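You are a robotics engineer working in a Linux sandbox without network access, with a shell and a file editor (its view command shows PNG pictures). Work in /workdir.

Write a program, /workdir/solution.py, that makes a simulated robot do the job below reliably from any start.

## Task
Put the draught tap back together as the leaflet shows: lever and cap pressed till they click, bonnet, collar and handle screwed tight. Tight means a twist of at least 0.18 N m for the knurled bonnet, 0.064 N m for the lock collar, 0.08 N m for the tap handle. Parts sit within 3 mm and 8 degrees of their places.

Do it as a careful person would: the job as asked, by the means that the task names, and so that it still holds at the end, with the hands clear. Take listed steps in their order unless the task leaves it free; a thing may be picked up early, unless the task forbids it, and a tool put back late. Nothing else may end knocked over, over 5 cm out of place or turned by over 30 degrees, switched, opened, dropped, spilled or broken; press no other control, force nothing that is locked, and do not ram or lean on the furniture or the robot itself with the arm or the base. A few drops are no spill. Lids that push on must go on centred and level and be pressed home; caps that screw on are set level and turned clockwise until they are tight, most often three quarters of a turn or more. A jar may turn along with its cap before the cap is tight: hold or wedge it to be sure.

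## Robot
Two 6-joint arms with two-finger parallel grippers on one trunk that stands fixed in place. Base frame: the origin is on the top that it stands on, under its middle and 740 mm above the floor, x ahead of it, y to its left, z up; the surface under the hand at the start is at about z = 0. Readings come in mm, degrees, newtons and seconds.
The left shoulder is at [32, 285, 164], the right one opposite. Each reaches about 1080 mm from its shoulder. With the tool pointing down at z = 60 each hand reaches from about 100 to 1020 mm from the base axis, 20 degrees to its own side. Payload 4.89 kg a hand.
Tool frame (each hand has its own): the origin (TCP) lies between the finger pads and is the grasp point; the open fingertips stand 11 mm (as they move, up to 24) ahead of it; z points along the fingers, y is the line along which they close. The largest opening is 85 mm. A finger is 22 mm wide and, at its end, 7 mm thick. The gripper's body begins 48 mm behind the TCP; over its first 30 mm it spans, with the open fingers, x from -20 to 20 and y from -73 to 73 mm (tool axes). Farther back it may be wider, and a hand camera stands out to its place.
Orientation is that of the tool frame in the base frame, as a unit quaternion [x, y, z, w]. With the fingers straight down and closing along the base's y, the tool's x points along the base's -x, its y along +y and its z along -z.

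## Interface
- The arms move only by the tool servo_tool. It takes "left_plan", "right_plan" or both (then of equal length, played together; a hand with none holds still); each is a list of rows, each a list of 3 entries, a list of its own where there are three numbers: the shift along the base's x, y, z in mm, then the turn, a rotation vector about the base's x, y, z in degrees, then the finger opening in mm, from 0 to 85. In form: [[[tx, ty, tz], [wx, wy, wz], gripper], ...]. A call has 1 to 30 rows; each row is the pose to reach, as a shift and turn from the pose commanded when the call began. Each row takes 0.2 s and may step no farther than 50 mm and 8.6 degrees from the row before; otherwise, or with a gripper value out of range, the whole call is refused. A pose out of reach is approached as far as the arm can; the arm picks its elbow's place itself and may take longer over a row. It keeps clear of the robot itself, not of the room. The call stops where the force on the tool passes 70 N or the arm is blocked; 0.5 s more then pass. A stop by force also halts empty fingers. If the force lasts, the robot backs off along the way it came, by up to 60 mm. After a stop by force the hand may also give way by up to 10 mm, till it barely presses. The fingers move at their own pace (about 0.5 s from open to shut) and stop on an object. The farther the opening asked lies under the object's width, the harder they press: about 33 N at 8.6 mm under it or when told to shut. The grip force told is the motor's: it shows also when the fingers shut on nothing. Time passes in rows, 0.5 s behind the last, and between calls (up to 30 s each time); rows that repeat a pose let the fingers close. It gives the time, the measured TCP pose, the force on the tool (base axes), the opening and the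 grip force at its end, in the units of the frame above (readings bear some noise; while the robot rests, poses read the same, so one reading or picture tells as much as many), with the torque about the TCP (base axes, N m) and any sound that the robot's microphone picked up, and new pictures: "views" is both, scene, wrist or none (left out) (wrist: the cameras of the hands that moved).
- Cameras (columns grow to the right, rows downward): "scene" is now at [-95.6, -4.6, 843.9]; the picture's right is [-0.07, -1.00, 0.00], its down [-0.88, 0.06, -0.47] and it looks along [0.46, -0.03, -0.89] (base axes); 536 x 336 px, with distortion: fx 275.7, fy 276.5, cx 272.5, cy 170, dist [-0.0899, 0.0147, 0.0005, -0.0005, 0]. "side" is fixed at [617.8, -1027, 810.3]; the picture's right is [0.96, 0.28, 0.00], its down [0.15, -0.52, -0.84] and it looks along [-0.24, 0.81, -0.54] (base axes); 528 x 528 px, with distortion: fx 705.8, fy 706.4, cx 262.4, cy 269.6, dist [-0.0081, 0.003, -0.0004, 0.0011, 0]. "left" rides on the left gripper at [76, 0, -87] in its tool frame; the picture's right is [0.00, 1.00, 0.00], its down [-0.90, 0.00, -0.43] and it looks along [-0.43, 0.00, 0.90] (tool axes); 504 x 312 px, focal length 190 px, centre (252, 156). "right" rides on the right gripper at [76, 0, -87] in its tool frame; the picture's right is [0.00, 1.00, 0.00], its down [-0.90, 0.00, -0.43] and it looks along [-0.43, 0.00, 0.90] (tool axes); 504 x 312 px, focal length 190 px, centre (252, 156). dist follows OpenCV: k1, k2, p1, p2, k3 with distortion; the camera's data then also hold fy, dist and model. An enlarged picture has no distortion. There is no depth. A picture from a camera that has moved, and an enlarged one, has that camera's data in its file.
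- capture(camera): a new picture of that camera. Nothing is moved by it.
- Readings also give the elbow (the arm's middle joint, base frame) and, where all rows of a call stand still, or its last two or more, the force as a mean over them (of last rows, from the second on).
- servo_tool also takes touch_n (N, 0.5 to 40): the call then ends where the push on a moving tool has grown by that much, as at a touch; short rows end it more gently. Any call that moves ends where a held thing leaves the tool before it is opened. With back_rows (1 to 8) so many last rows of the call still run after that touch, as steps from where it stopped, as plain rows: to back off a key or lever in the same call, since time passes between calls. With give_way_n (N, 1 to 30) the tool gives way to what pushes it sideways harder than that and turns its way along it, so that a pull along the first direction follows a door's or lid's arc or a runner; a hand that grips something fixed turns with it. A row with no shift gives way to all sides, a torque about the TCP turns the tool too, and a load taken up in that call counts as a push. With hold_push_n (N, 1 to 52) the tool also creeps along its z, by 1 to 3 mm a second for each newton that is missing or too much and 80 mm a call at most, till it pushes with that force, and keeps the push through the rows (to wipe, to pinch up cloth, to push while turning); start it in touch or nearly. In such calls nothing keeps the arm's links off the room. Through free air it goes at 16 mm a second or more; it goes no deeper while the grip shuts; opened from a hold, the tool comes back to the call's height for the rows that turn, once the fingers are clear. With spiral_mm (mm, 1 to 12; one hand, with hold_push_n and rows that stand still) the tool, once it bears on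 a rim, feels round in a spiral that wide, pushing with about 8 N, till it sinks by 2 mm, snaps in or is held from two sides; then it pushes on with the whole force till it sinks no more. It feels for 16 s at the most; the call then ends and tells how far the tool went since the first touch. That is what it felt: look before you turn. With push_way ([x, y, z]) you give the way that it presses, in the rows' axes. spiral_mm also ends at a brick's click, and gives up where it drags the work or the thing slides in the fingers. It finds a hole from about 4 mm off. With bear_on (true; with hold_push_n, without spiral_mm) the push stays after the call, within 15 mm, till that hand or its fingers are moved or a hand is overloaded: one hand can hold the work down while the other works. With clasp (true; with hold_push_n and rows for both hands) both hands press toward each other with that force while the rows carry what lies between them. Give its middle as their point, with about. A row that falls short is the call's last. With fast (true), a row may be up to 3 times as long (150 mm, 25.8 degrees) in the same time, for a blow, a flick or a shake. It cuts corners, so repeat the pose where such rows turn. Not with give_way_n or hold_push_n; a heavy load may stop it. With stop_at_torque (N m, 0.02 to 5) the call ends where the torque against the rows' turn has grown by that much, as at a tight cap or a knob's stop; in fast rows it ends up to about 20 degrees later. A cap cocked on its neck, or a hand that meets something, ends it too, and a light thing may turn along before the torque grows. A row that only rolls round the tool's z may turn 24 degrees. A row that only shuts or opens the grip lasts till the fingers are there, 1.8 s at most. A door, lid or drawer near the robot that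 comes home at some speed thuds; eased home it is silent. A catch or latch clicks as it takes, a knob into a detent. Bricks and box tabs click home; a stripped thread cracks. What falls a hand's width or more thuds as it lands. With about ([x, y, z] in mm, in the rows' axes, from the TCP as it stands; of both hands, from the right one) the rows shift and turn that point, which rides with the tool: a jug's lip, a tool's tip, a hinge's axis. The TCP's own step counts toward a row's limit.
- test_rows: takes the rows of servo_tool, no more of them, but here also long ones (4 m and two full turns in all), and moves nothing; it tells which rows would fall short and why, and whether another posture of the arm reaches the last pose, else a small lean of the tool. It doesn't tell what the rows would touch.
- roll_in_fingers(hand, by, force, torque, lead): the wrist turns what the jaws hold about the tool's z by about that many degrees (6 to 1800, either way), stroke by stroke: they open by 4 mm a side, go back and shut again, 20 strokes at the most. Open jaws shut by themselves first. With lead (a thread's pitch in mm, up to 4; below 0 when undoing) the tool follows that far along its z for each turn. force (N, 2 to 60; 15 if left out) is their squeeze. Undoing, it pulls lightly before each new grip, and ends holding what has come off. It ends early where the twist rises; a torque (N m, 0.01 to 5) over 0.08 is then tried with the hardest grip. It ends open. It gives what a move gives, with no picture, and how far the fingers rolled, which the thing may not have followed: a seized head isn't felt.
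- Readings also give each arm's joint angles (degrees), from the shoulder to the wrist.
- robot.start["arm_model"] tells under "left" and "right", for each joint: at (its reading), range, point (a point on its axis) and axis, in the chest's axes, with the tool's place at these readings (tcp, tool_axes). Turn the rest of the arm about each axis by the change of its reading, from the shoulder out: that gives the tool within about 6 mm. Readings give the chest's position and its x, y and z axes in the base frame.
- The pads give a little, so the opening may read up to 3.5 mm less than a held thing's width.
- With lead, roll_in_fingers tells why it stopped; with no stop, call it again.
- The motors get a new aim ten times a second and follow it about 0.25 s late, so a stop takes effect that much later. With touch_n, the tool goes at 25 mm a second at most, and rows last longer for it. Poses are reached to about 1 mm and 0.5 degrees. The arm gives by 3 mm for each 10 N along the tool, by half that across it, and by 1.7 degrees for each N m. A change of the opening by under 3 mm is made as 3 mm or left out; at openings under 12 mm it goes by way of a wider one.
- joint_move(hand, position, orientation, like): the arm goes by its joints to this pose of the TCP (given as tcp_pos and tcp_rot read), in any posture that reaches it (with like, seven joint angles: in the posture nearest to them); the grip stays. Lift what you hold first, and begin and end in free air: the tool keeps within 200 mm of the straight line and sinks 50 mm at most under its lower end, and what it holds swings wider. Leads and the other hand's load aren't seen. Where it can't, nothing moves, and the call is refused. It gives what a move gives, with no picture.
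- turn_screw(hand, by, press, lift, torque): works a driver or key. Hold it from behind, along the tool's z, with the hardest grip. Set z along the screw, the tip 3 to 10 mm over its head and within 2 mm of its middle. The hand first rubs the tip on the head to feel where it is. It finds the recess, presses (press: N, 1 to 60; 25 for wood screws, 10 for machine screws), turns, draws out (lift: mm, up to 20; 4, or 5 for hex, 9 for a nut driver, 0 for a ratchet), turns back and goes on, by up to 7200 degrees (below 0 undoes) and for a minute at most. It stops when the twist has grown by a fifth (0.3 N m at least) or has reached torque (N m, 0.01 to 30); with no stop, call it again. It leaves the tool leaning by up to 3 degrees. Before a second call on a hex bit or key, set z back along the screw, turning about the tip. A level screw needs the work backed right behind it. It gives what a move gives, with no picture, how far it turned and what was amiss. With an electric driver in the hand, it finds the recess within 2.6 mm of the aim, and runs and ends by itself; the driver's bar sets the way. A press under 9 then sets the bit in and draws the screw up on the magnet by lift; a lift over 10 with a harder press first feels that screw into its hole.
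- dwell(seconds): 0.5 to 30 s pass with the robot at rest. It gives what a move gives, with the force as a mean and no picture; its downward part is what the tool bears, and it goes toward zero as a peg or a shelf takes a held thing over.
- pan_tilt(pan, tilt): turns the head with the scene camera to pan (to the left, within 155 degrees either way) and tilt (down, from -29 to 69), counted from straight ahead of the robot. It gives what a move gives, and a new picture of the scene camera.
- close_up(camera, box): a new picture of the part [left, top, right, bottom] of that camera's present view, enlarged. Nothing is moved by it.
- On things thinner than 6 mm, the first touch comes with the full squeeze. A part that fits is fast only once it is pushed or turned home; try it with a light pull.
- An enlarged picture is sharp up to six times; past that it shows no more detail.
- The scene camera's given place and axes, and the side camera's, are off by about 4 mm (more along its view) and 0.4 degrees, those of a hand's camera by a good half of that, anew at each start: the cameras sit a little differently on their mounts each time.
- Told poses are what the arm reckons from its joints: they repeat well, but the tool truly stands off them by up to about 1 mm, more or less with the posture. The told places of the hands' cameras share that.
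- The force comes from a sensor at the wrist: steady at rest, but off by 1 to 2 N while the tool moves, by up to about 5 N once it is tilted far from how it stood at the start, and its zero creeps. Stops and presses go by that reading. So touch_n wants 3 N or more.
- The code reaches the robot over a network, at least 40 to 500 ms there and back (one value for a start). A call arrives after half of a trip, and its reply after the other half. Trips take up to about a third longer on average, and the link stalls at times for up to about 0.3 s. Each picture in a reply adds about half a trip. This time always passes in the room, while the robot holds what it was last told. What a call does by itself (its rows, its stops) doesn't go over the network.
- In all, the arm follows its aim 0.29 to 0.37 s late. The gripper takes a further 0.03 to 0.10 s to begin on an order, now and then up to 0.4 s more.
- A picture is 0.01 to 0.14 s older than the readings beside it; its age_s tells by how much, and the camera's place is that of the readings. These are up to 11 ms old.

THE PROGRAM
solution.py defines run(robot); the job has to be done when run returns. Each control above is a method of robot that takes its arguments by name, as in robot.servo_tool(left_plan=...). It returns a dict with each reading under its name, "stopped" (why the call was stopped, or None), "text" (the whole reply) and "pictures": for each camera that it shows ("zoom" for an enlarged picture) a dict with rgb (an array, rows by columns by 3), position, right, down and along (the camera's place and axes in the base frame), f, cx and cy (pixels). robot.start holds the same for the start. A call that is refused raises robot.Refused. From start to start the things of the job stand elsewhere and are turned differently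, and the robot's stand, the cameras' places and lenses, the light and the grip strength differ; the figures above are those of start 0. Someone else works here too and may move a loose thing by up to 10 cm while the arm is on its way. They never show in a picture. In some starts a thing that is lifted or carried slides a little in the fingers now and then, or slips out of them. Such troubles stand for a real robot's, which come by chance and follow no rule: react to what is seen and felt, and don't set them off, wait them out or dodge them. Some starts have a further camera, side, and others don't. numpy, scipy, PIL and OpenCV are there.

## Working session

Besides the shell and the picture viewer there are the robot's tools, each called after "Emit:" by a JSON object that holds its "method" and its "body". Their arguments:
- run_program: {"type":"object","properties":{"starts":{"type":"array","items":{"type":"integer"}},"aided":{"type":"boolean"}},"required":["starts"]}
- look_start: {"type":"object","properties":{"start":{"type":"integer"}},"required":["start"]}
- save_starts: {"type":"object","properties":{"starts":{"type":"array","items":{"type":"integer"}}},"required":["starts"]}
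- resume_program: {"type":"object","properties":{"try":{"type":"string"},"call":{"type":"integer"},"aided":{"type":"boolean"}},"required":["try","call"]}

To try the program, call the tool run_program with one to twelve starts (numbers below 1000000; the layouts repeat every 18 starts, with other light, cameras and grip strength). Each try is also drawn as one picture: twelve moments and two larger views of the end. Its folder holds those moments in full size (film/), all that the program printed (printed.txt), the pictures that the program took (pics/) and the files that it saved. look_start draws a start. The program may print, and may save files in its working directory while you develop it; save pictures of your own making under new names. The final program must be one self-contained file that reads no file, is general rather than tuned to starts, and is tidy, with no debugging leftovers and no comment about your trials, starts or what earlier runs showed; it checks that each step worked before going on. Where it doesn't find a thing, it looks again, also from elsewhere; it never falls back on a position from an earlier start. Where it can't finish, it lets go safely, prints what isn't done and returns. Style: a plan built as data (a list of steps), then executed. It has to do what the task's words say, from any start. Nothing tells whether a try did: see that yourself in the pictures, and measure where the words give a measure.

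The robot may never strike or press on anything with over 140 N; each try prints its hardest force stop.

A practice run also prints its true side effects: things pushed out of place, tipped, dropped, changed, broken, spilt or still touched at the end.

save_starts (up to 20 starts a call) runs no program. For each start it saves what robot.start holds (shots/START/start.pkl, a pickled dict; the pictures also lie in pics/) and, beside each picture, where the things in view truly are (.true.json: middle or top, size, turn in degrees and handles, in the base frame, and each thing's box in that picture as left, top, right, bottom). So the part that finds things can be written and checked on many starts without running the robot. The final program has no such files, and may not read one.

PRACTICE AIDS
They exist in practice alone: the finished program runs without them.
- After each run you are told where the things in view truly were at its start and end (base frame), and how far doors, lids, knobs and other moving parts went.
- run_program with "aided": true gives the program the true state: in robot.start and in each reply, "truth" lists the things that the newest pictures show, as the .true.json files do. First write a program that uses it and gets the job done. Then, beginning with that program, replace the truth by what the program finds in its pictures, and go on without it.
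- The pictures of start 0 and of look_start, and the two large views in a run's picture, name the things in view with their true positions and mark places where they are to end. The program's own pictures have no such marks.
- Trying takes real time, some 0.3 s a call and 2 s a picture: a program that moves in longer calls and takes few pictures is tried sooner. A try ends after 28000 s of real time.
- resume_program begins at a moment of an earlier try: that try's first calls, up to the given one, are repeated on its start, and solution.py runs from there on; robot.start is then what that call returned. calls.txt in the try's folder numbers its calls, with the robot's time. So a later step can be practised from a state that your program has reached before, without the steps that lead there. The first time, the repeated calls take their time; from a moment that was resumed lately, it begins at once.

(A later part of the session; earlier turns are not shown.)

```bash
cd /workdir && cat src/c_map.py src/d_things.py
```

```text
def tints(pixels, ground):
    """Which pixels have which tint, given the colour of the table."""
    r, g, b = np.moveaxis(pixels + np.float32(4), -1, 0)
    light, grey = (r + g + b) / (np.sum(ground) + 12), np.maximum(r, b) < 1.4 * np.minimum(r, b)
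    return {'blue': (b > 1.7 * r) & (b > 1.25 * g), 'yellow': (r > 1.7 * b) & (g > 1.4 * b) & (r > g), 'red': r > 1.8 * g,
            'white': grey & (light > 1.1), 'black': grey & (light < .65)}


@dataclass
class Blob:
    """Something small that stands out from the table."""
    spot: np.ndarray
    yaw: float
    length: float
    width: float
    cut: bool
    tints: dict

    def at(self, point):
        return np.hypot(*(point - self.spot)[:2]) < 10 + min(self.length, 50) / 2

    def solid(self):
        if self.spot[2] > 40:
            return Solid(self.spot * [1, 1, 0] + 53 * UP, (0, 0, 53), 14)
        return Solid(self.spot, ((self.length - self.width) / 2, 0, 9), self.width / 2, turn(z=self.yaw))

    def likeness(self, part):
        t = self.tints
        chrome = 1 - t['blue'] - t['yellow'] - t['red'] - 5 * max(0, t['white'] - .55, t['black'] - .6)
        off = (np.array([self.length, self.width]) - part.looks) / (.3 * np.array(part.looks) + 3)
        off = np.maximum(off, 0) if self.cut else off
        return t.get(part.tint, chrome) / (1 + off @ off) * (.5 if self.cut and self.length < .7 * part.looks[0] else 1)


class Map:
    """Views from one eye, laid flat on the table with one cell for each mm."""
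    CORNER, SIZE = np.array([-100., -600.]), (850, 1200)

    def __init__(self, views):
        self.view = views[0]
        cells = np.dstack([*np.indices(self.SIZE) + self.CORNER[:, None, None], np.zeros(self.SIZE)])
        self.rgb, self.seen = np.zeros((*self.SIZE, 3), np.uint8), np.zeros(self.SIZE, bool)
        for view in views:
            seen = view.sees(cells)
            self.rgb[seen] = view.sample(cells)[seen]
            self.seen |= seen
        r, g, b = np.log(cv2.GaussianBlur(self.rgb.astype(np.float32), (0, 0), 1.2) + 12).transpose(2, 0, 1)
        green, warm = g - (r + b) / 2, r - b
        table = self.seen & (green > .07)
        off = np.hypot((green - np.median(green[table])) / .12, (warm - np.median(warm[table])) / .4)
        self.foreign = np.clip(2.5 * off - 1, 0, 1) * self.seen

    def cells(self, points):
        return self.view.onto(points, 0 * UP)[..., :2] - self.CORNER

    def bare(self, point):
        """Whether the bare table shows all round a point."""
        row, col = np.maximum(self.cells(point).astype(int), 12)
        box = np.s_[row - 12:row + 12, col - 12:col + 12]
        return self.seen[box].sum() == 24 * 24 and self.foreign[box].mean() < .05

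    def cover(self, solids, shape=SIZE, offset=0, scale=1):
        """The cells that solids hide from the eye."""
        mask = np.zeros(shape, np.uint8)
        for solid in solids:
            corners = solid.corners()
            corners[:, 2] = np.minimum(corners[:, 2], self.view.eye[2] - 60)
            hull = cv2.convexHull(((self.cells(corners) + offset)[:, ::-1] * 4 / scale).astype(np.int32))
            cv2.fillConvexPoly(mask, hull, 1, shift=2)
        return mask

    def find(self, model, yaws, reach, taken):
        """Where a model's outline best parts the table from what stands on it; gives its place and yaw."""
        origin, near = np.r_[self.CORNER + np.array(self.SIZE) / 2, 0], np.inf
        for scale in (4, 2):
            foreign = cv2.resize(self.foreign, None, fx=1 / scale, fy=1 / scale, interpolation=cv2.INTER_AREA)
            spots = np.dstack(np.indices(foreign.shape)) * scale + self.CORNER + (scale - 1) / 2
            allowed = np.linalg.norm(spots - origin[:2], axis=2) < near
            allowed &= self.cover(taken, foreign.shape, scale=scale) == 0
            n, band, tries = np.array(reach) // scale, np.ones((7, 7), np.uint8), []
            for yaw in yaws:
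                solids = [solid.placed(origin, yaw) for solid in model]
                mask = self.cover(solids, tuple(2 * n + 1), n * scale - self.cells(origin), scale)
                inner, outer = mask - cv2.erode(mask, band), cv2.dilate(mask, band) - mask
                kernel = (inner / inner.sum() - outer / outer.sum()).astype(np.float32)
                score = cv2.filter2D(foreign, -1, kernel) * allowed
                tries.append((score.max(), yaw, *spots[np.unravel_index(score.argmax(), score.shape)]))
            score, yaw, *place = max(tries)
            origin, near, yaws = np.array([*place, 0.]), 25, yaw + np.arange(-5, 5.5)
        return (origin, yaw) if score > .5 else None

    def blobs(self, printed, plain):
        """The small things in view: none on the printed solids, and only coloured ones on the plain solids."""
        grow = np.ones((11, 11), np.uint8)
        blind = cv2.dilate(self.cover(printed) | ~self.seen, grow) > 0
        covered = blind | (cv2.dilate(self.cover(plain), grow) > 0)
        colours = tints(self.rgb, 0)
        coloured = (colours['blue'] | colours['yellow'] | colours['red']) & ~blind
        mask = ((self.foreign > .5) & ~covered | coloured).astype(np.uint8)
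        _, labels, stats, middles = cv2.connectedComponentsWithStats(cv2.morphologyEx(mask, cv2.MORPH_CLOSE, grow[:3, :3]))
        found = []
        for i, (col, row, w, h, area) in enumerate(stats):
            box = np.s_[max(0, row - 9):row + h + 9, max(0, col - 9):col + w + 9]
            own, table = labels[box] == i, (self.foreign[box] < .5) & self.seen[box]
            if i == 0 or not 50 < area < 5000 or not table.any():
                continue
            _, sides, angle = cv2.minAreaRect(np.argwhere(own).astype(np.float32))
            shares = {k: m.mean() for k, m in tints(self.rgb[box][own], np.median(self.rgb[box][table], axis=0)).items()}
            spot = self.view.onto(np.r_[middles[i][::-1] + self.CORNER, 0], UP * (64 if shares['red'] > .5 else 9))
            cut = cv2.dilate(covered[box].astype(np.uint8), grow[:3, :3])[own].any()
            if max(sides) < (200 if shares['red'] > .5 else 80):
                found.append(Blob(spot, angle + 90 * (sides[1] > sides[0]), max(sides), min(sides), cut, shares))
        return found


# ---------------------------------------------------------------- the things

@dataclass
class Part:
    name: str
    shape: Shape
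    tint: str           # '' for chrome
    looks: tuple        # length and width from afar
    width: float        # between the fingers
    bite: float         # how far from its base the fingertips take it
    rest: float         # its base over the neck's rim when it has been set on
    home: float         # the same when it is home
    tight: float = 0.   # the twist that counts as tight
    lies: float = 90.   # the slant of its axis when it lies on its side
    stands: bool = True

    @property
    def middle(self):
        return self.shape.height / 2

    def lowest(self, axis):
        """The height of its lowest point over its base."""
        r, h = self.shape.p.T
        return (h * axis[2] - r * np.hypot(*axis[:2])).min()

    def resting(self, spot, lean, yaw=0.):
        """Its pose when it rests on a spot with its axis at this slant."""
        axis = turn(z=yaw) @ turn(y=lean) @ UP
        return Pose(spot - self.middle * axis * [1, 1, 0] - self.lowest(axis) * UP, axis)

    def balls(self, pose):
        """Balls (x, y, z, radius) that stand for it."""
        heights = np.linspace(4, self.shape.height - 4, int(self.shape.height / 12) + 1)
        ring = [(self.shape.radius - 4) * turn(z=a)[0, :2] @ across(pose.axis) for a in range(0, 360, 60)]
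        return np.array([[*pose.at(h) + out, 5] for h in heights for out in ring])


BALL = [(7.5 * np.cos(a), 11.6 + 7.5 * np.sin(a)) for a in np.radians(np.linspace(-54, 41, 7))]
NECK = Shape([(0, -22), (12, -22), (12, -.8), (11.4, 0), (10.05, 0), (9.2, -1.5), (9.2, -20), (0, -20)], faint=[1, 2])
SEAT = Part('ball seat', Shape([(5.2, 0), (8.7, 0), (8.7, 9), (7.5, 9), (5.2, 6)]),
            'white', (21, 19), width=17, bite=4, rest=-4, home=-20)
LEVER = Part('ball lever', Shape([(0, 0), (3.3, 0), (4.4, 1.2), *BALL, (4.4, 16.6), (4.4, 30.2), (4.1, 37.6), (3.1, 39),
                                  (3.1, 46.5), (2.3, 48), (0, 48)]),
             '', (48, 11), width=8.6, bite=36.3, rest=-7, home=-20, lies=97, stands=False)
CUP = Part('bearing cup', Shape([(4.8, 0), (8.7, 0), (8.7, 8.2), (8, 9), (5.5, 9), (4.8, 8.2)]),
           'blue', (22, 20), width=17, bite=4.5, rest=-3, home=-3)
BONNET = Part('bonnet', Shape([(12.2, 0), (15, 0), (15, 12), (14, 15.8), (10.5, 17.6), (5.7, 18), (5.7, 15), (12.2, 15)]),
              '', (29, 28), width=30, bite=2, rest=-2.5, home=-9.4, tight=.18)
COLLAR = Part('lock collar', Shape([(4.7, 0), (9.2, 0), (10, .8), (10, 8.2), (9.2, 9), (5.5, 9), (4.7, 8.2)]),
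              'yellow', (24, 22), width=20, bite=2, rest=16.8, home=10.9, tight=.064)
HANDLE = Part('handle', Shape([(0, 0), (7.6, 0), (7.7, 12), (8.5, 35), (10.4, 60), (11.7, 80), (11.6, 87.8), (4.8, 87.8),
                               (4.8, 95), (3.8, 96), (0, 96)]),
              'red', (80, 30), width=23, bite=55, rest=27.2, home=19.5, tight=.08, lies=87.5)
CAP = Part('cap', Shape([(0, 9), (5, 9), (5, 0), (11.9, 0), (11.9, 13.6), (10.7, 15.2), (6.6, 18.2), (0, 18.7)]),
           'black', (23, 21), width=24, bite=4, rest=115, home=108.2)

RIM, PITCH = 119.3, 1.5
TAP = [Solid((23.5, 0, 4), (52.5, 54, 4)), Solid((49.5, 0, 55), (4, 29, 55)), Solid((10, 0, 87), (35, 15, 15)),
       Solid((-34, 0, 75), (4, 0, 22), 7), Solid((0, 0, RIM - 10), (0, 0, 10), 12)]
BOARD = [Solid((0, 0, 5), (70, 35, 5)), Solid((-35, 0, 18), (0, 0, 9), 12), Solid((35, 0, 18), (0, 0, 9), 12)]
LEAFLET = [Solid((96, 0, 133), (166, 212, 5), axes=turn(y=-54))]
MAST = [Solid((0, 0, 50), (0, 0, 50), 50), Solid((-5, 0, 120), (65, 26, 18)), Solid((-25, 0, 270), (0, 0, 150), 20, turn(y=-8))]
FIXTURES = {'leaflet': (LEAFLET, range(-44, 45, 4), (90, 240)), 'tap': (TAP, range(0, 360, 10), (130, 130)),
            'board': (BOARD, range(0, 180, 6), (130, 130))}


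class Room:
    """What is known to stand on the table."""

    def __init__(self):
        self.places, self.blobs, self.stack, self.level = {}, [], [], 0.

    def fixture(self, *names):
        return [solid.placed(*self.places[name]) for name in names if name in self.places for solid in FIXTURES[name][0]]

    def solids(self, but=None):
        """Everything that could be in the way, except the small thing at one spot."""
        blobs = [blob.solid() for blob in self.blobs if but is None or not blob.at(but)]
        return MAST + self.fixture(*FIXTURES) + self.stack + blobs

    def floor(self, spot):
        """The spot of the table, the board or the tap's plate that is under a point."""
        spot = spot * [1, 1, 0]
        plates = [self.fixture(name)[0] for name in ('tap', 'board') if name in self.places]
        raised = [2 * plate.half[2] for plate in plates if plate.distance(spot + UP) < 0]
        return spot + UP * (self.level + max(raised, default=0))

    def settle(self, part, pose):
        """The pose of rest that is nearest to a pose that was seen."""
        lean = next((rest for rest in (0, part.lies, 180) if abs(rest - slant(pose.axis)) < 8), slant(pose.axis))
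        foot, middle = pose.base[2] + part.lowest(pose.axis), pose.at(part.middle)
        reach = np.hypot(*pose.axis[:2]) * part.middle + 4
        floors = [self.floor(middle + reach * turn(z=a)[0])[2] for a in range(0, 360, 30)]
        floor = min(floors, key=lambda z: abs(z - foot))
        return part.resting(np.r_[middle[:2], np.clip(foot, floor - .6, floor + .6)], lean, bearing(pose.axis))

    def in_sight(self, eye, point, solids):
        line = point + np.outer(np.arange(14, np.linalg.norm(eye - point), 6), unit(eye - point))
        return min(solid.distance(line).min() for solid in solids) > 9

    def take_in(self, chart):
        """Adds the fixtures that a map shows for the first time, and renews the small things that it covers."""
        for name, (model, yaws, reach) in FIXTURES.items():
            place = name not in self.places and chart.find(model, yaws, reach, MAST + self.fixture(*FIXTURES))
            if place:
                self.places[name] = place
        printed, plain = MAST + self.fixture('leaflet') + self.stack, self.fixture('tap', 'board')
        fresh = chart.blobs(printed, plain)
        self.blobs = fresh + [old for old in self.blobs
                              if not chart.bare(old.spot) and not any(new.at(old.spot) for new in fresh)]

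    def note(self, part, pose):
        """Puts a part that was seen closely in the place of what was known there."""
        middle, lying = pose.at(part.middle), abs(pose.axis[2]) < .7
        size = (part.shape.height if lying else 2 * part.shape.radius), 2 * part.shape.radius
        shares = {tint: float(tint == part.tint) for tint in ('blue', 'yellow', 'red', 'white', 'black')}
        self.blobs = [blob for blob in self.blobs if not blob.at(middle)]
        self.blobs.append(Blob(middle, bearing(pose.axis), max(size), min(size), False, shares))

    def align(self, neck):
        """Shifts all that is known so that the tap's neck is where it was measured."""
        by, self.level = (neck - self.places['tap'][0]) * [1, 1, 0], neck[2] - RIM
        self.places = {name: (origin + by, yaw) for name, (origin, yaw) in self.places.items()}
        for blob in self.blobs:
            blob.spot = blob.spot + by
```

```bash
cd /workdir && cat src/e_hand.py src/f_sight.py
```

```text
# ---------------------------------------------------------------- the hands

class Mishap(Exception):
    """A step did not come off."""


class Lost(Mishap):
    """A part cannot be found anywhere."""


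def aim(yaw, pitch=0.):
    """The tool pointing down; a pitch over 0 leans it so that its camera rises."""
    return turn(z=yaw) @ turn(y=pitch) @ np.diag([-1., 1., -1.])


def fingertip(opening):
    """How far the fingertips stand ahead of the TCP."""
    return np.interp(opening, [17, 30, 40, 85], [24, 23.2, 22.3, 10.6])


def hand_balls(opening):
    """Balls (x, y, z, radius) that stand for the hand in its own frame; the farther back, the more they have to spare."""
    y, tip = opening / 2, fingertip(min(opening, 40))
    finger = [(x, y + 3.5, tip - z, 3.5) for x in (-7.5, 0, 7.5) for z in (3.5, 9, 16, 24, 32)]
    finger += [(x, y + 7, tip - z, 6.5) for x in (-3, 3) for z in (12, 20, 28)]
    finger += [(x, y + out, tip - z, r) for x in (-6, 6) for out, z, r in ((9, 48, 14), (21, 53, 14), (27, 72, 16))]
    finger += [(0, 52, -70, 23), (0, 22, -72, 25)]
    body = [(0, 0, -125, 46), (0, 0, -165, 48), (0, 0, -200, 55), (-42, 0, -99, 26), (80, 0, -98, 28)]
    return np.array([(x, side * y, z, r) for x, y, z, r in finger for side in (1, -1)] + body, float)


class Hand:
    FLANGE, KNUCKLE, OFFSET, UPPER, FORE = 242, 100, 134, 425, 392

    def __init__(self, robot, name, room):
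        self.robot, self.name, self.room, self.reply = robot, name, room, robot.start
        self.side = 1 if name == 'left' else -1
        self.shoulder = np.add(robot.start['arm_model'][name]['point'][0], robot.start['chest position'])
        self.pos, self.rot = self.start = self.measured()
        self.lens = robot.start['pictures'][name]
        self.camera = (self.lens['position'] - self.pos) @ self.rot
        self.opening, self.mount, self.neck = min(self.read('width'), 85), np.zeros(6), None
        self.part = self.held = None
        self.heard, self.parked = '', self.shoulder * [1, 1, 0] + [390, -20 * self.side, 400]
        self.beside = [(a * [1, -1, 1], b * [1, -1, 1], r + 25) for a, b, r in self.links(self.parked[None], aim(0)[None])[0]]

    def read(self, what):
        return np.array(self.reply[f'{self.name}_{what}'], float)

    def measured(self):
        return self.read('tcp_pos'), Rot.from_quat(self.read('tcp_rot')).as_matrix()

    def heading(self, pos, rot):
        """The bearing of the arm's plane."""
        r = pos - self.FLANGE * rot[..., 2] - self.shoulder
        aside = np.arcsin(self.OFFSET / np.maximum(np.hypot(r[..., 0], r[..., 1]), self.OFFSET))
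        return np.degrees(np.arctan2(r[..., 1], r[..., 0]) + self.side * aside)

    def yaw(self, pos, rot):
        """The tool's yaw, counted the way round that the wrist can turn."""
        heading = self.heading(pos, rot)
        return heading + (bearing(rot[:, 1]) - 90 - heading + 180) % 360 - 180

    def links(self, pos, rot):
        """The arm's links (ends and radius) from its foot to its wrist at each pose, and whether it reaches that pose."""
        heading = np.radians(self.heading(pos, rot))
        out = np.c_[np.cos(heading), np.sin(heading), 0 * heading]
        left, shoulder = np.cross(UP, out), np.broadcast_to(self.shoulder, out.shape)
        link, aside = np.cross(rot[..., 2], left), self.side * self.OFFSET * left
        wrist = pos - self.FLANGE * rot[..., 2]
        knuckle = wrist - self.KNUCKLE * unit(link)
        cuff = knuckle + aside
        span, ahead = np.linalg.norm(cuff - shoulder, axis=1), unit(cuff - shoulder)
        along = (span ** 2 + self.UPPER ** 2 - self.FORE ** 2) / (2 * span)
        elbow = shoulder + ahead * along[:, None]
        elbow += np.cross(ahead, left) * np.sqrt(np.maximum(self.UPPER ** 2 - along ** 2, 0))[:, None]
        reached = (span > 140) & (span < self.UPPER + self.FORE - 20) & (((wrist - shoulder) * out).sum(1) > 60)
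        reached &= (np.linalg.norm(link, axis=1) > .5) & ((rot[..., 0] * unit(link)).sum(1) < np.cos(np.radians(12)))
        return [(shoulder * [1, 1, 0], shoulder, 95), (shoulder, shoulder - aside, 90), (shoulder - aside, elbow - aside, 69),
                (elbow, cuff, 45), (cuff, knuckle, 50), (knuckle, wrist, 50)], reached

    def clearance(self, poses, opening, solids, load=None):
        """The free room round the arm, the hand and its load at each pose; far below 0 where it is out of reach."""
        pos, rot = (np.array(a) for a in zip(*poses))
        links, reached = self.links(pos, rot)
        own = hand_balls(opening)
        arm = np.stack([a + t * (b - a) for a, b, _ in links[3:] for t in (.5, .75, 1)], 1)
        balls = np.concatenate([pos[:, None] + own[:, :3] @ rot.transpose(0, 2, 1), arm], 1)
        radii = np.r_[own[:, 3], [60, 60, 72], [72] * 6]
        room = (balls[..., 2] - radii)[:, radii > 7].min(1) + 6
        for some, near in ((np.s_[-18:], self.beside), (np.s_[-6:], links[:3]), (np.s_[-18:-9], links[:4])):
            for a, b, radius in near:
                ray, step = balls[:, some] - a[:, None], (b - a)[:, None]
                t = np.clip((ray * step).sum(2) / (step * step).sum(2), 0, 1)
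                room = np.minimum(room, (np.linalg.norm(ray - t[..., None] * step, axis=2) - radii[some]).min(1) - radius)
        if load is not None:
            balls = np.concatenate([balls, pos[:, None] + load[:, :3] @ rot.transpose(0, 2, 1)], 1)
            radii = np.r_[radii, load[:, 3]]
        for solid in solids:
            room = np.minimum(room, (solid.distance(balls) - radii).min(1))
        return np.where(reached, room, -99)

    def rows(self, poses):
        rows, last = [], np.zeros(3)
        for pos, rot in poses:
            w = Rot.from_matrix(rot @ self.rot.T).as_rotvec(degrees=True)
            last = min((w, w - 360 * unit(w)), key=lambda v: np.linalg.norm(v - last))
            rows.append([(pos - self.pos).tolist(), last.tolist(), float(self.opening)])
        return {f'{self.name}_plan': rows}

    def play(self, poses, **how):
        """Moves through poses, one to a row; tells whether the move was stopped."""
        try:
            self.reply = self.robot.servo_tool(**self.rows(poses), **how)
        except self.robot.Refused as refusal:
            raise Mishap(f'a move was refused ({refusal})')
        self.pos, self.rot = poses[-1]
        self.heard += ''.join(line for line in self.reply['text'].splitlines() if line.startswith('heard'))
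        astray = np.linalg.norm(self.read('tcp_pos') - self.pos) > 3 + .4 * np.linalg.norm(self.read('ft_force'))
        stopped = astray or bool(self.reply['stopped']) or 'out of reach' in self.reply['text']
        if stopped or 'hold_push_n' in how:
            self.pos, self.rot = self.measured()
        if self.part and self.read('width') < self.part.width / 2:
            self.part = self.held = None
            raise Mishap('it slipped out of the fingers')
        return stopped

    def steps(self, poses, stride):
        """The way through poses in rows that are short enough."""
        rows = []
        for (p0, r0), (p1, r1) in zip([(self.pos, self.rot), *poses], poses):
            w = Rot.from_matrix(r1 @ r0.T).as_rotvec(degrees=True)
            n = int(max(np.linalg.norm(p1 - p0) / stride, np.linalg.norm(w) / 8.2)) + 1
            rows += [(p0 + (p1 - p0) * t, turn(*w * t) @ r0) for t in np.arange(1, n + 1) / n]
        return rows

    def go(self, poses, stride=45, **how):
        """Follows a way and lets the arm settle at its end; tells whether it was stopped."""
        rows = self.steps(poses, stride)
        rows += rows[-1:]
        chunks = np.array_split(np.arange(len(rows)), (len(rows) + 19) // 20)
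        return any(self.play([rows[i] for i in chunk], **how) for chunk in chunks)

    def shift(self, by, stride=45, **how):
        return self.go([(self.pos + by, self.rot)], stride, **how)

    def fingers(self, opening):
        self.opening = opening
        self.play([(self.pos, self.rot)])

    def arc(self, pos, rot, height):
        """Poses from over the tool to over a goal, swinging round the arm's base at one height."""
        ends = [(self.pos, self.rot), (pos, rot)]
        polar = np.array([(np.hypot(*(p - self.shoulder)[:2]), bearing(p - self.shoulder), self.yaw(p, r)) for p, r in ends])
        first, last = (turn(z=-yaw) @ r for (_, r), yaw in zip(ends, polar[:, 2]))
        lean = Rot.from_matrix(last @ first.T).as_rotvec(degrees=True)
        n = int(max(np.hypot(*(pos - self.pos)[:2]) / 38, (abs(polar[1, 2] - polar[0, 2]) + np.linalg.norm(lean)) / 8)) + 1
        poses = []
        for t in np.linspace(0, 1, n + 1):
            far, swing, yaw = polar[0] + t * (polar[1] - polar[0])
            poses.append((self.shoulder * [1, 1, 0] + turn(z=swing) @ [far, 0, height], turn(z=yaw) @ turn(*lean * t) @ first))
        return poses

    def route(self, pos, rot, then=()):
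        """The lowest clear way to a pose, straight up, across and straight down; None if there is none."""
        load = self.part.balls(self.held) if self.part else None
        opening, solids, refusals = self.part.width if self.part else self.opening, self.room.solids(), 0
        for height in np.arange(max(self.pos[2], pos[2]), 460, 25):
            arc = self.arc(pos, rot, height)
            room = self.clearance(arc, opening, solids, load)
            if room.min() > max(3, min(14, room[0] - 2, room[-1] - 2)):
                check = [*arc[:-1:len(arc) // 12 + 1], arc[-1], (pos, rot), *then]
                if 'fall short' not in self.robot.test_rows(**self.rows(check))['text']:
                    return [*arc, (pos, rot)]
                refusals += 1
                if refusals == 2:
                    return None
        return None

    def follow(self, route):
        if self.go(route) or np.linalg.norm(self.read('tcp_pos') - route[-1][0]) > 3:
            raise Mishap(f'the {self.name} arm was held up on its way')
        self.pos = self.pos + .3 * (self.read('tcp_pos') - self.pos)

    def park(self):
        goal = self.parked, aim(0)
        if np.linalg.norm(self.pos - self.parked) > 20:
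            self.follow(self.route(*goal) or [*self.arc(*goal, 420), goal])

    def look(self, point, half):
        """An enlarged picture of what is within half of a point."""
        whole = View(self.lens, self.mount)
        point = self.start[0] + self.start[1] @ ((point - self.pos) @ self.rot)
        right, down = whole.axes[:, 0], unit(np.cross(point - whole.eye, whole.axes[:, 0]))
        uv = whole.project(point + half * np.array([right, -right, down, -down]))
        size = np.array(whole.rgb.shape[1::-1])
        span = size * np.clip((np.ptp(uv, axis=0) / size).max(), 1 / 6, 1)
        corner = np.clip((uv.min(0) + uv.max(0) - span) / 2, 0, size - span)
        box = [int(v) for v in np.round([*corner, *corner + span])]
        return View(self.robot.close_up(camera=self.name, box=box)['pictures']['zoom'], self.mount)


# ---------------------------------------------------------------- telling how a part lies

def tinted(view, part, pose):
    """Whether the picture has the part's tint where the pose puts it."""
    side = np.array(across(pose.axis))
    rings = [pose.at(h * part.shape.height) + .8 * part.width / 2 * turn(z=a)[0, :2] @ side
             for h in (.6, .9) for a in range(0, 360, 10)]
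    shares = {k: m.mean() for k, m in tints(view.sample(np.array([rings])), np.median(view.rgb, axis=(0, 1))).items()}
    return shares[part.tint] > .25 if part.tint else max(shares['blue'], shares['yellow'], shares['red']) < .3


def nearby(part, pose, yaws, leans):
    """The pose of a lying part, turned and tipped a little about its middle."""
    if abs(pose.axis[2]) > .7:
        axis = UP * np.sign(pose.axis[2])
        return [Pose(pose.at(part.middle) - part.middle * axis, axis)]
    axes = [turn(z=bearing(pose.axis) + yaw) @ turn(y=slant(pose.axis) + lean) @ UP for yaw, lean in product(yaws, leans)]
    return [Pose(pose.at(part.middle) - part.middle * axis, axis) for axis in axes]


def pick_out(view, part, spot, reach):
    """The likeliest pose of a part that rests within reach of a spot, or None."""
    on_end = [part.resting(spot, lean) for lean in (0, 180)]
    lying = [part.resting(spot, part.lies, yaw) for yaw in range(0, 360, 9)]
    fits = []
    for poses in (on_end, lying) if part.stands else (lying,):
        for rough in match(view, part.shape, poses, reach, .7)[:3]:
            close = match(view, part.shape, nearby(part, rough, (-4, -2, 0, 2, 4), (0,)), 3, .25)[0]
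            fits.append(refine([view], part.shape, close, (2, 2, 4, 1, 1, 3)))
        fits = [fit for fit in fits if fit.score > FAIR and tinted(view, part, fit)]
        if any(fit.score > GOOD for fit in fits):
            break
    return max(fits, default=None,
               key=lambda fit: fit.score + .06 * fit.axis[2] - .015 * abs(fit.base[2] + part.lowest(fit.axis) - spot[2]))


def pin_down(first, second, part, pose, room):
    """The pose seen in one view, made exact by a second one; None if that doesn't show it there."""
    seen = match(second, part.shape, nearby(part, pose, (0,), range(-24, 25, 4)), 9, .25)[0]
    middle = meeting([first.eye, second.eye], [pose.at(part.middle), seen.at(part.middle)])
    tilt = 3 if abs(pose.axis[2]) < .7 else .3
    fit = refine([first, second], part.shape, Pose(middle - part.middle * seen.axis, seen.axis), (2, 2, 2, tilt, tilt, 3))
    fit = match(second, part.shape, [room.settle(part, fit)], 4, .15)[0]
    fit = refine([second], part.shape, fit, (1, 1, .05, .02, .02, 2))
    return fit if fit.score > FAIR else None


def in_fingers(view, part, pose, rot):
    """The pose of a held part, which may have slid or turned between the pads."""
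    middle, side = pose.at(part.middle), np.cross(rot[:, 1], pose.axis)
    if part.stands:
        view.veils = [Solid(middle + y * rot[:, 1] * (part.width / 2 + 4), (40, 4.9, 60), axes=rot) for y in (1, -1)]

    def best(angles):
        axes = [turn(*rot[:, 1] * a) @ pose.axis for a in angles]
        seen = match(view, part.shape, [Pose(middle - part.middle * axis, axis) for axis in axes], 12, .2)[0]
        middles = [view.onto(seen.at(part.middle), middle, normal) for normal in (side, unit(view.eye - middle), rot[:, 2])]
        fits = [refine([view], part.shape, Pose(m - part.middle * seen.axis, seen.axis), (1, .3, 1, .3, 1, .3), rot)
                for m in middles]
        return max(fits, key=lambda fit: fit.score + .03 * (fit is fits[0]))

    fit, turned = best([0]), best(range(-48, 49, 4))
    if turned.score > fit.score + .07:
        fit = turned
    if abs((fit.at(part.middle) - middle) @ side) < 1.6 and fit.axis @ pose.axis > np.cos(np.radians(4)):
        slid = (view.onto(fit.at(part.middle), middle, side) - middle) @ pose.axis
        return Pose(pose.at(slid), pose.axis, fit.score)
    return fit
```

```bash
cd /workdir && cat src/g_job.py
```

```text
# ---------------------------------------------------------------- the job

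@dataclass
class Option:
    """A pose that a hand might go to."""
    cost: float
    hand: Hand
    pos: np.ndarray
    rot: np.ndarray


def lean_in_hand(axis):
    """The pitch of the tool at which a part with this axis in the tool's frame is upright."""
    return np.degrees(np.arctan2(axis[0], -axis[2]))


def handlings(part, axis):
    """How often a part that is held with this axis must be put down before it can be fitted."""
    lean = abs(lean_in_hand(axis))
    return int(lean > 50) if not part.stands else int(np.searchsorted([8, 55, 140], lean))


def grips(part, pose, hands):
    """The ways to take a part, the pads a little above what it rests on."""
    foot, options = pose.base[2] + part.lowest(pose.axis), []
    if abs(pose.axis[2]) > .7:
        ways = product(range(0, 360, 15), (0, 15, -15, 30, -30) if pose.axis[2] > 0 else (0, 45, -45), (0,))
    else:
        ways = product(bearing(pose.axis) + np.array([0, 180]), (0, 15, -15, 30, -30, 45, -45, 52, -52), (0, 4))
    for yaw, pitch, spare in ways:
        rot = aim(yaw, pitch)
        corner = np.array([-11 * np.sign(pitch), 0, fingertip(part.width)])
        if abs(pose.axis[2]) > .7:
            high = part.bite if pitch == 0 or part.bite > 9 else 1.2
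            point = pose.at(part.middle) * [1, 1, 0] + UP * (foot + high) + 5 * np.sign(pitch) * turn(z=yaw)[:, 0]
        else:
            along = max(part.bite, 13.6) if abs(pitch) >= 45 else max(part.middle, part.bite - 6)
            point = pose.at(along + spare)
            point[2] = max(foot + 1.2, point[2] - part.width / 2)
        cost = 1000 * handlings(part, pose.axis @ rot) + abs(pitch) + 5 * spare
        if part.stands or pitch > -45:
            options += [Option(cost, hand, point - rot @ corner, rot) for hand in hands]
    return options


class Job:
    def __init__(self, robot):
        self.robot, self.room = robot, Room()
        self.hands = {name: Hand(robot, name, self.room) for name in ('left', 'right')}
        self.hand, self.top, self.last_seen = self.hands['right'], 0., {}

    # ---- getting about

    def rank(self, options, opening, but=None):
        """The options that a hand can come straight down to, cheapest first."""
        solids, ranked = self.room.solids(but), []
        for hand in self.hands.values():
            own = [option for option in options if option.hand is hand]
            if not own:
                continue
            load = hand.part.balls(hand.held) if hand.part else None
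            column = [(option.pos + UP * up, option.rot) for option in own for up in (0, 12, 30, 55, 90, 130)]
            for option, room in zip(own, hand.clearance(column, opening, solids, load).reshape(len(own), -1).min(1)):
                swing = abs(hand.yaw(option.pos, option.rot) - hand.yaw(hand.pos, hand.rot))
                effort = swing / 20 + 10 * (hand is not self.hand) + np.linalg.norm(option.pos - hand.shoulder) / 10
                if room > .3:
                    ranked.append((option.cost + effort + 8 * max(0, 12 - room), option))
        return [option for _, option in sorted(ranked, key=lambda pair: pair[0])]

    def go_to(self, options, opening, over=0., but=None, suits=lambda option: True):
        """Brings a hand to, or over, the best option that it has a way to; None if there is none."""
        refused = []
        for option in self.rank(options, opening, but):
            hand = option.hand
            if refused.count(hand) >= 12 or not suits(option):
                continue
            if hand is not self.hand:
                self.hand.park()
                self.hand = hand
            if not hand.part:
                hand.opening = opening
            route = hand.route(option.pos + UP * over, option.rot, [(option.pos, option.rot)])
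            if route:
                hand.follow(route)
                return option
            refused.append(hand)
        return None

    def look_down(self, point, half, hands=None):
        """A hand camera's picture, from nearly straight above, of what is within half of a point."""
        solids, options = self.room.solids(point), []
        for hand, yaw, rise in product(hands or self.hands.values(), range(0, 360, 20), (0, 45, 90, 150)):
            height, rot = np.clip(3.2 * half, 170, 380) + rise, aim(yaw)
            eye = point + UP * height + rot[:, 0] * max(.08 * height, half - .22 * height)
            hidden = not self.room.in_sight(eye, point, solids)
            options.append(Option(rise / 3 + 100 * hidden, hand, eye - rot @ hand.camera, rot))
        option = self.go_to(options, 30)
        return option and option.hand.look(point, half)

    # ---- getting to know the table

    def survey(self, pan=0):
        """Maps the table with the head's camera."""
        self.clear_off()
        whole = View(self.robot.pan_tilt(pan=pan, tilt=69)['pictures']['scene'])
        uv = whole.project([(x, y, 0) for x in (-90, 720) for y in (-540, 540)]).clip(0, whole.rgb.shape[1::-1])
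        low, span = uv.min(0), np.ptp(uv, axis=0)
        boxes = [np.r_[low + span * corner, low + span * np.add(corner, .53)] for corner in product((0, .47), repeat=2)]
        tiles = [self.robot.close_up(camera='scene', box=[int(v) for v in box])['pictures']['zoom'] for box in boxes]
        self.room.take_in(Map([View(tile) for tile in tiles]))

    def scan(self, spot):
        """Maps a piece of the table with a hand's camera."""
        view = self.look_down(spot * [1, 1, 0], 150)
        if view:
            self.room.take_in(Map([view]))

    def find_tap(self):
        for pan in (0, 25, -25):
            self.survey(pan)
            if len(self.room.places) == len(FIXTURES):
                break
        if 'tap' not in self.room.places:
            raise Mishap('the tap is nowhere to be seen')

    def measure_neck(self, name):
        """Finds the tap's neck as one hand reckons it, and how that hand's camera sits on its mount."""
        hand, neck = self.hands[name], self.room.places['tap'][0] + UP * RIM

        def sight(view, reach):
            poses = [Pose(neck + unit(view.eye - neck) * d, UP) for d in range(-8, 9, 4)]
            return refine([view], NECK, match(view, NECK, poses, reach, .2)[0], (3, 3, 3, .1, .1, .1))

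        def solve(views, fits, leeway):
            def miss(x):
                errors = [(View(view.pic, x[:6]).project(neck + x[6:]) - view.project(fit.base)) / view.f * 150
                          for view, fit in zip(views, fits) if fit.score > FAIR]
                return np.r_[np.ravel(errors) / .1, x / [3, 3, 5, .4, .4, .4, 20, 20, leeway]]
            x = least_squares(miss, np.zeros(9), loss='soft_l1').x
            return x[:6], neck + x[6:]

        views = [self.look_down(neck, 42, [hand])]
        fits = [sight(views[0], 28)] if views[0] else []
        if not fits or fits[0].score < FAIR:
            raise Mishap(f"the {name} hand's camera does not show the tap's neck")
        neck = views[0].onto(fits[0].base, neck)
        for yaw, height in ((-140, 130), (-140, 40), (-45, 40), (45, 40), (140, 40)):
            hand.opening, pos = 40, neck + UP * height
            hand.follow(self.way(pos, aim(hand.heading(pos, aim(0)) + yaw)))
            views.append(hand.look(neck, 24))
            fits.append(sight(views[-1], 9))
        hand.mount, neck = solve(views, fits, 1)

        hand.opening = 0
        hand.go([(neck + UP * (fingertip(0) + 7) + 7 * hand.rot[:, 0], hand.rot)], 4)
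        if hand.shift(-12 * UP, .8, touch_n=4):
            neck[2] = hand.pos[2] - fingertip(0)
        hand.shift(20 * UP)
        views = [View(view.pic, hand.mount) for view in views]
        fits = [refine([view], NECK, Pose(neck, UP), (1, 1, 1, .1, .1, .1)) for view in views]
        hand.mount, hand.neck = solve(views, fits, .1)
        if sum(fit.score > FAIR for fit in fits) < 4:
            raise Mishap(f"the {name} hand's pictures of the neck do not agree")
        self.room.align(hand.neck)

    def way(self, pos, rot):
        route = self.hand.route(pos, rot)
        if not route:
            raise Mishap(f'the {self.hand.name} arm has no clear way')
        return route

    # ---- fetching a part

    def spots(self, part):
        """Spots where a part may be, and how far from them; looks about as it runs out of them."""
        tap, yaw = self.room.places['tap']
        areas = [tap + turn(z=yaw) @ [110, 0, 0], None, *(np.array([x, y, 0.]) for x, y in SEARCHED), None]
        plates = [self.room.fixture(name)[0].middle for name in ('board', 'tap') if name in self.room.places]
        tried = []
        if part.name in self.last_seen:
            areas.insert(0, self.last_seen[part.name])
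            yield self.last_seen[part.name], 28
        while True:
            fresh = [blob for blob in self.room.blobs if all(np.linalg.norm(blob.spot - spot) > 12 for spot in tried)]
            blob = max(fresh, key=lambda b: b.likeness(part), default=None)
            if blob and blob.likeness(part) > .2:
                tried.append(blob.spot)
                areas.insert(0, blob.spot)
                yield blob.spot, 28
            elif plates and len(areas) <= len(SEARCHED) + len(plates) + 1:
                yield plates.pop(0), 62
            elif not areas:
                return
            elif areas[0] is None:
                areas.pop(0)
                self.survey()
            else:
                self.scan(areas.pop(0))

    def find(self, part):
        for spot, reach in self.spots(part):
            floor = self.room.floor(spot)
            view = self.look_down(floor + UP * max(spot[2], 9), reach + max(part.middle, 15))
            pose = view and pick_out(view, part, floor, reach)
            if pose:
                self.last_seen[part.name] = pose.at(part.middle)
                self.room.note(part, pose)
                return view, pose
        raise Lost(f'the {part.name} is nowhere to be seen')

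    def take(self, part, shunned):
        """Finds a part and lifts it; a grip that is tried is added to those shunned."""
        first, pose = self.find(part)
        middle, opening = pose.at(part.middle), part.width + 9
        options, solids = grips(part, pose, self.hands.values()), self.room.solids(middle)
        over = (part.shape.height - part.bite if pose.axis[2] > .7 else 2 * part.shape.radius) + 12
        for option in options:
            eye = option.pos + UP * over + option.rot @ option.hand.camera
            option.cost += 60 * (not self.room.in_sight(eye, middle, solids))
            option.cost += 150 * sum(option.rot[:, 0] @ rot[:, 0] > .8 for rot in shunned)
        option = self.go_to(options, opening, over, middle)
        if not option:
            raise Mishap(f'no hand can get at the {part.name}')
        hand = option.hand
        shunned.append(option.rot)
        exact = pin_down(first, hand.look(middle, 8 + max(part.middle, 14)), part, pose, self.room)
        if not exact:
            raise Mishap(f'the {part.name} is no longer as it was seen')
        option = max(grips(part, exact, [hand]), key=lambda o: np.sum(o.rot * option.rot) - abs(o.cost - option.cost) / 1e4)
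        hand.go([(option.pos + UP * (over - 4), option.rot)])
        if hand.go([(option.pos, option.rot)], 3, touch_n=5) and hand.pos[2] > option.pos[2] + 1.5:
            hand.shift(over * UP)
            raise Mishap(f'the fingers met something on their way down to the {part.name}')
        hand.fingers(0)
        if abs(hand.read('width') - part.width) > 2.5:
            hand.fingers(opening)
            hand.shift(over * UP)
            raise Mishap(f'the fingers did not close on the {part.name}')
        held = exact.into(*hand.measured())
        hand.part, hand.held = part, Pose(held.base * [1, 0, 1], unit(held.axis * [1, 0, 1]))
        self.room.blobs = [blob for blob in self.room.blobs if not blob.at(middle)]
        hand.shift(25 * UP, 8)

    def check_hold(self):
        """Looks at how the held part now sits in the fingers; tells whether it has left its axis."""
        hand, part = self.hand, self.hand.part
        pos, rot = hand.measured()
        pose = hand.held.out_of(pos, rot)
        fit = in_fingers(hand.look(pose.at(part.middle), 6 + max(part.middle, 14)), part, pose, rot)
        if fit.score < FAIR:
            return False
        hand.held = fit.into(pos, rot)
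        return fit.axis is not pose.axis

    def put_down(self):
        """Puts the held part on a free spot of the table, such that it can be taken in a better way."""
        hand, part, held = self.hand, self.hand.part, self.hand.held
        lean, solids = lean_in_hand(held.axis), self.room.solids()
        pitches = [(lean + s + 180) % 360 - 180 for s in (0, part.lies, -part.lies, 180)[not part.stands:]]
        pitch = next((p for p in pitches if abs(p) < 56), 0)
        spots = np.array([(x, y, 0.) for x in range(140, 520, 40) for y in range(-320, 321, 40)
                          if np.hypot(x - hand.shoulder[0], abs(y) - abs(hand.shoulder[1])) > 340])
        room = np.min([solid.distance(spots + 8 * UP) for solid in solids], axis=0)
        options = []
        for (spot, free), yaw in product(sorted(zip(spots, room), key=lambda s: -min(s[1], 110))[:60], range(0, 360, 30)):
            rot = aim(yaw, pitch)
            pose = held.out_of(np.zeros(3), rot)
            pads = (rot @ [11, 0, fingertip(part.width)])[2], (rot @ [-11, 0, fingertip(part.width)])[2]
            pos = spot - pose.at(part.middle) * [1, 1, 0] - UP * min(pose.base[2] + part.lowest(pose.axis), *pads)
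            options.append(Option(np.linalg.norm(pos - hand.pos) / 10 - min(free, 110), hand, pos, rot))

        def better(option):
            pose = held.out_of(option.pos, option.rot)
            ways = grips(part, pose, [hand])
            best = min(way.cost for way in ways)
            ways = [(way.pos, way.rot) for way in ways if way.cost < best + 15]
            return hand.clearance(ways, part.width + 9, solids).max() > 5

        option = self.go_to(options, part.width, 15, suits=better) or self.go_to(options, part.width, 15)
        if not option:
            raise Mishap(f'there is no room to put the {part.name} down')
        hand.go([(option.pos - 8 * UP, option.rot)], 1.5, touch_n=3.5)
        pose = self.let_go(30)
        self.last_seen[part.name] = pose.at(part.middle)
        self.room.note(part, pose)

    def let_go(self, rise):
        hand = self.hand
        pose, width = hand.held.out_of(hand.pos, hand.rot), hand.part.width
        hand.part = hand.held = None
        hand.fingers(width + 9)
        hand.shift(rise * UP, 10)
        return pose

    # ---- fitting a part

    def height(self):
        """The held part's base over the neck's rim."""
        return self.hand.held.out_of(*self.hand.measured()).base[2] - self.hand.neck[2]

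    def over_neck(self, part):
        """Holds the part upright over the neck, with the wrist wound back if it is to be screwed on."""
        hand = self.hand
        point, options = hand.neck + UP * (self.top + 8), []
        for wound in (160,) if part.tight else range(-150, 151, 15):
            rot = aim(hand.heading(point, aim(0)) + wound)
            rot = Rot.align_vectors([UP], [rot @ hand.held.axis])[0].as_matrix() @ rot
            options.append(Option(0, hand, point - rot @ hand.held.base, rot))
        solids = [solid for solid in self.room.solids() if solid.distance(hand.neck) > 2]

        def roomy(option):
            low = option.pos + UP * (part.home - self.top - 8)
            return part.stands or hand.clearance([(low, option.rot)], part.width, solids)[0] > 3

        if not self.go_to(options, part.width, suits=roomy):
            raise Mishap(f'the {part.name} cannot be brought over the tap')

    def set_on(self, part):
        """Lowers the held part till it rests where it belongs, feeling for the way in if it is caught."""
        hand = self.hand
        self.over_neck(part)
        if self.check_hold():
            if handlings(part, hand.held.axis) > (abs(lean_in_hand(hand.held.axis)) < 20):
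                raise Mishap(f'the {part.name} has turned in the fingers')
            self.over_neck(part)
        for feel in (False, True):
            if feel:
                hand.play([(hand.pos, hand.rot)] * 3, hold_push_n=7, spiral_mm=3, push_way=[0, 0, -1])
            elif not hand.shift((part.rest + 2.5 - self.height()) * UP, 2, touch_n=4):
                hand.shift(-8 * UP, .7, touch_n=3.5)
            if self.height() < part.rest + 1.5:
                return
        raise Mishap(f'the {part.name} did not go in')

    def press(self, part):
        """Presses the held part down till it clicks."""
        self.hand.heard = ''
        for force in (17, 12):
            self.hand.shift((part.home - 8 - self.height()) * UP, .8, touch_n=force)
            if 'snap' in self.hand.heard or 'click' in self.hand.heard:
                return
        raise Mishap(f'the {part.name} did not click')

    def twist(self, angle, stride, **how):
        """Turns the hand clockwise round the neck, following the thread; tells how far it got and if it was stopped."""
        hand = self.hand
        pos, rot, yaw = hand.pos, hand.rot, hand.yaw(hand.pos, hand.rot)
        angles = np.linspace(0, angle, int(np.ceil(abs(angle) / stride)) + 1)[1:]
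        poses = [(hand.neck + turn(z=-a) @ (pos - hand.neck) - UP * max(a, 0) * PITCH / 360, turn(z=-a) @ rot) for a in angles]
        stopped = any(hand.play(poses[i:i + 30], **how) for i in range(0, len(poses), 30))
        return yaw - hand.yaw(hand.pos, hand.rot), stopped

    def regrip(self, part, height):
        """Takes the part on the tap anew, with the hand upright and the wrist wound back."""
        hand = self.hand
        hand.part = None
        hand.fingers(part.width + 9)
        pos = hand.neck + UP * (height + part.bite + fingertip(part.width))
        yaw = hand.yaw(hand.pos, hand.rot)
        if np.linalg.norm(hand.pos - pos) > .7 or hand.rot[2, 2] > -np.cos(np.radians(.5)):
            hand.go([(pos, aim(yaw))])
        self.twist(yaw - hand.heading(pos, aim(0)) - 160, 23)
        hand.fingers(0)
        hand.part, hand.held = part, Pose(hand.neck + UP * height, UP).into(hand.pos, hand.rot)

    def screw(self, part):
        """Starts the held part on its thread and turns it till it takes well over the twist that counts as tight."""
        hand, limit = self.hand, 1.25 * part.tight + .04
        free = hand.read('ft_force')[2]
        hand.shift(-UP)
        turned, _ = self.twist(320, 8)
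        hand.shift(3 * UP, 1)
        if hand.read('ft_force')[2] > free - 2.5:
            raise Mishap(f"the {part.name}'s thread did not take")
        hand.shift(-2 * UP)
        for _ in range(12):
            self.regrip(part, max(part.home, part.rest - turned * PITCH / 360))
            angle, stopped = self.twist(320, 18, stop_at_torque=limit)
            turned += angle
            if stopped:
                break
        for _ in range(4):
            self.regrip(part, part.home)
            angle, stopped = self.twist(90, 3, stop_at_torque=limit)
            if stopped and angle < 30:
                self.twist(12, 3)
                return
        raise Mishap(f'the {part.name} does not come tight')

    def on_tap(self, part):
        """The part's base over the neck's rim, as the camera shows it from over the tap; None if it isn't there."""
        hand = self.hand
        pose = Pose(hand.neck + UP * part.home, UP)
        if part is SEAT:
            view = self.look_down(hand.neck, 20, [hand])
        else:
            top = max(self.top, part.home + part.shape.height)
            pos = hand.neck + UP * (top + 40)
            hand.opening = part.width + 9
            hand.follow(self.way(pos, aim(hand.yaw(hand.pos, hand.rot))))
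            view = hand.look(pose.at(part.middle), 8 + max(part.middle, 14))
        fits = [refine([view], part.shape, Pose(pose.at(dz), UP), (.15, .15, 2, .3, .3, .3)) for dz in np.arange(-2, 9, 1.5)]
        fit = max(fits, key=lambda f: f.score)
        return fit.base[2] - hand.neck[2] if fit.score > FAIR else None

    def fit(self, part, drive=None):
        """Fetches a part, sets it on and drives it home, starting afresh when something goes wrong."""
        shunned = []
        for _ in range(10):
            try:
                if self.hand.part:
                    self.put_down()
                self.take(part, shunned)
                shunned.clear()
                if handlings(part, self.hand.held.axis):
                    continue
                self.set_on(part)
                if drive:
                    getattr(self, drive)(part)
                self.let_go(max(self.top, part.home + part.shape.height) - self.height() + 8)
                height = self.on_tap(part)
                self.top = max(self.top, part.home + part.shape.height)
                self.room.stack = [Solid(self.hand.neck + UP * self.top / 2, (0, 0, self.top / 2), 13)]
                return
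            except Lost:
                raise
            except Mishap as mishap:
                print(f'{part.name}: {mishap}; trying again')
        raise Mishap(f'the {part.name} is not in its place')

    def clear_off(self):
        for hand in sorted(self.hands.values(), key=lambda h: h is not self.hand):
            hand.park()


SEARCHED = [(170, 290), (170, -290), (120, 0), (20, 150), (20, -150), (400, 280), (400, -280), (280, 0), (260, 460), (260, -460)]

PLAN = [
    ('find the tap', 'find_tap', ()),
    ('measure the neck with the left hand', 'measure_neck', ('left',)),
    ('measure the neck with the right hand', 'measure_neck', ('right',)),
    ('drop in the ball seat', 'fit', (SEAT,)),
    ('press in the ball lever', 'fit', (LEVER, 'press')),
    ('put on the bearing cup', 'fit', (CUP,)),
    ('screw on the bonnet', 'fit', (BONNET, 'screw')),
    ('screw on the lock collar', 'fit', (COLLAR, 'screw')),
    ('screw on the handle', 'fit', (HANDLE, 'screw')),
    ('press on the cap', 'fit', (CAP, 'press')),
    ('move the hands clear', 'clear_off', ()),
]


def run(robot):
    job = Job(robot)
    for i, (words, action, arguments) in enumerate(PLAN):
        try:
            getattr(job, action)(*arguments)
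        except (Mishap, robot.Refused) as trouble:
            print(f'Stopped: {trouble}. Not done: {"; ".join(step[0] for step in PLAN[i:])}.')
            return
        print(f'Done: {words}.')
```

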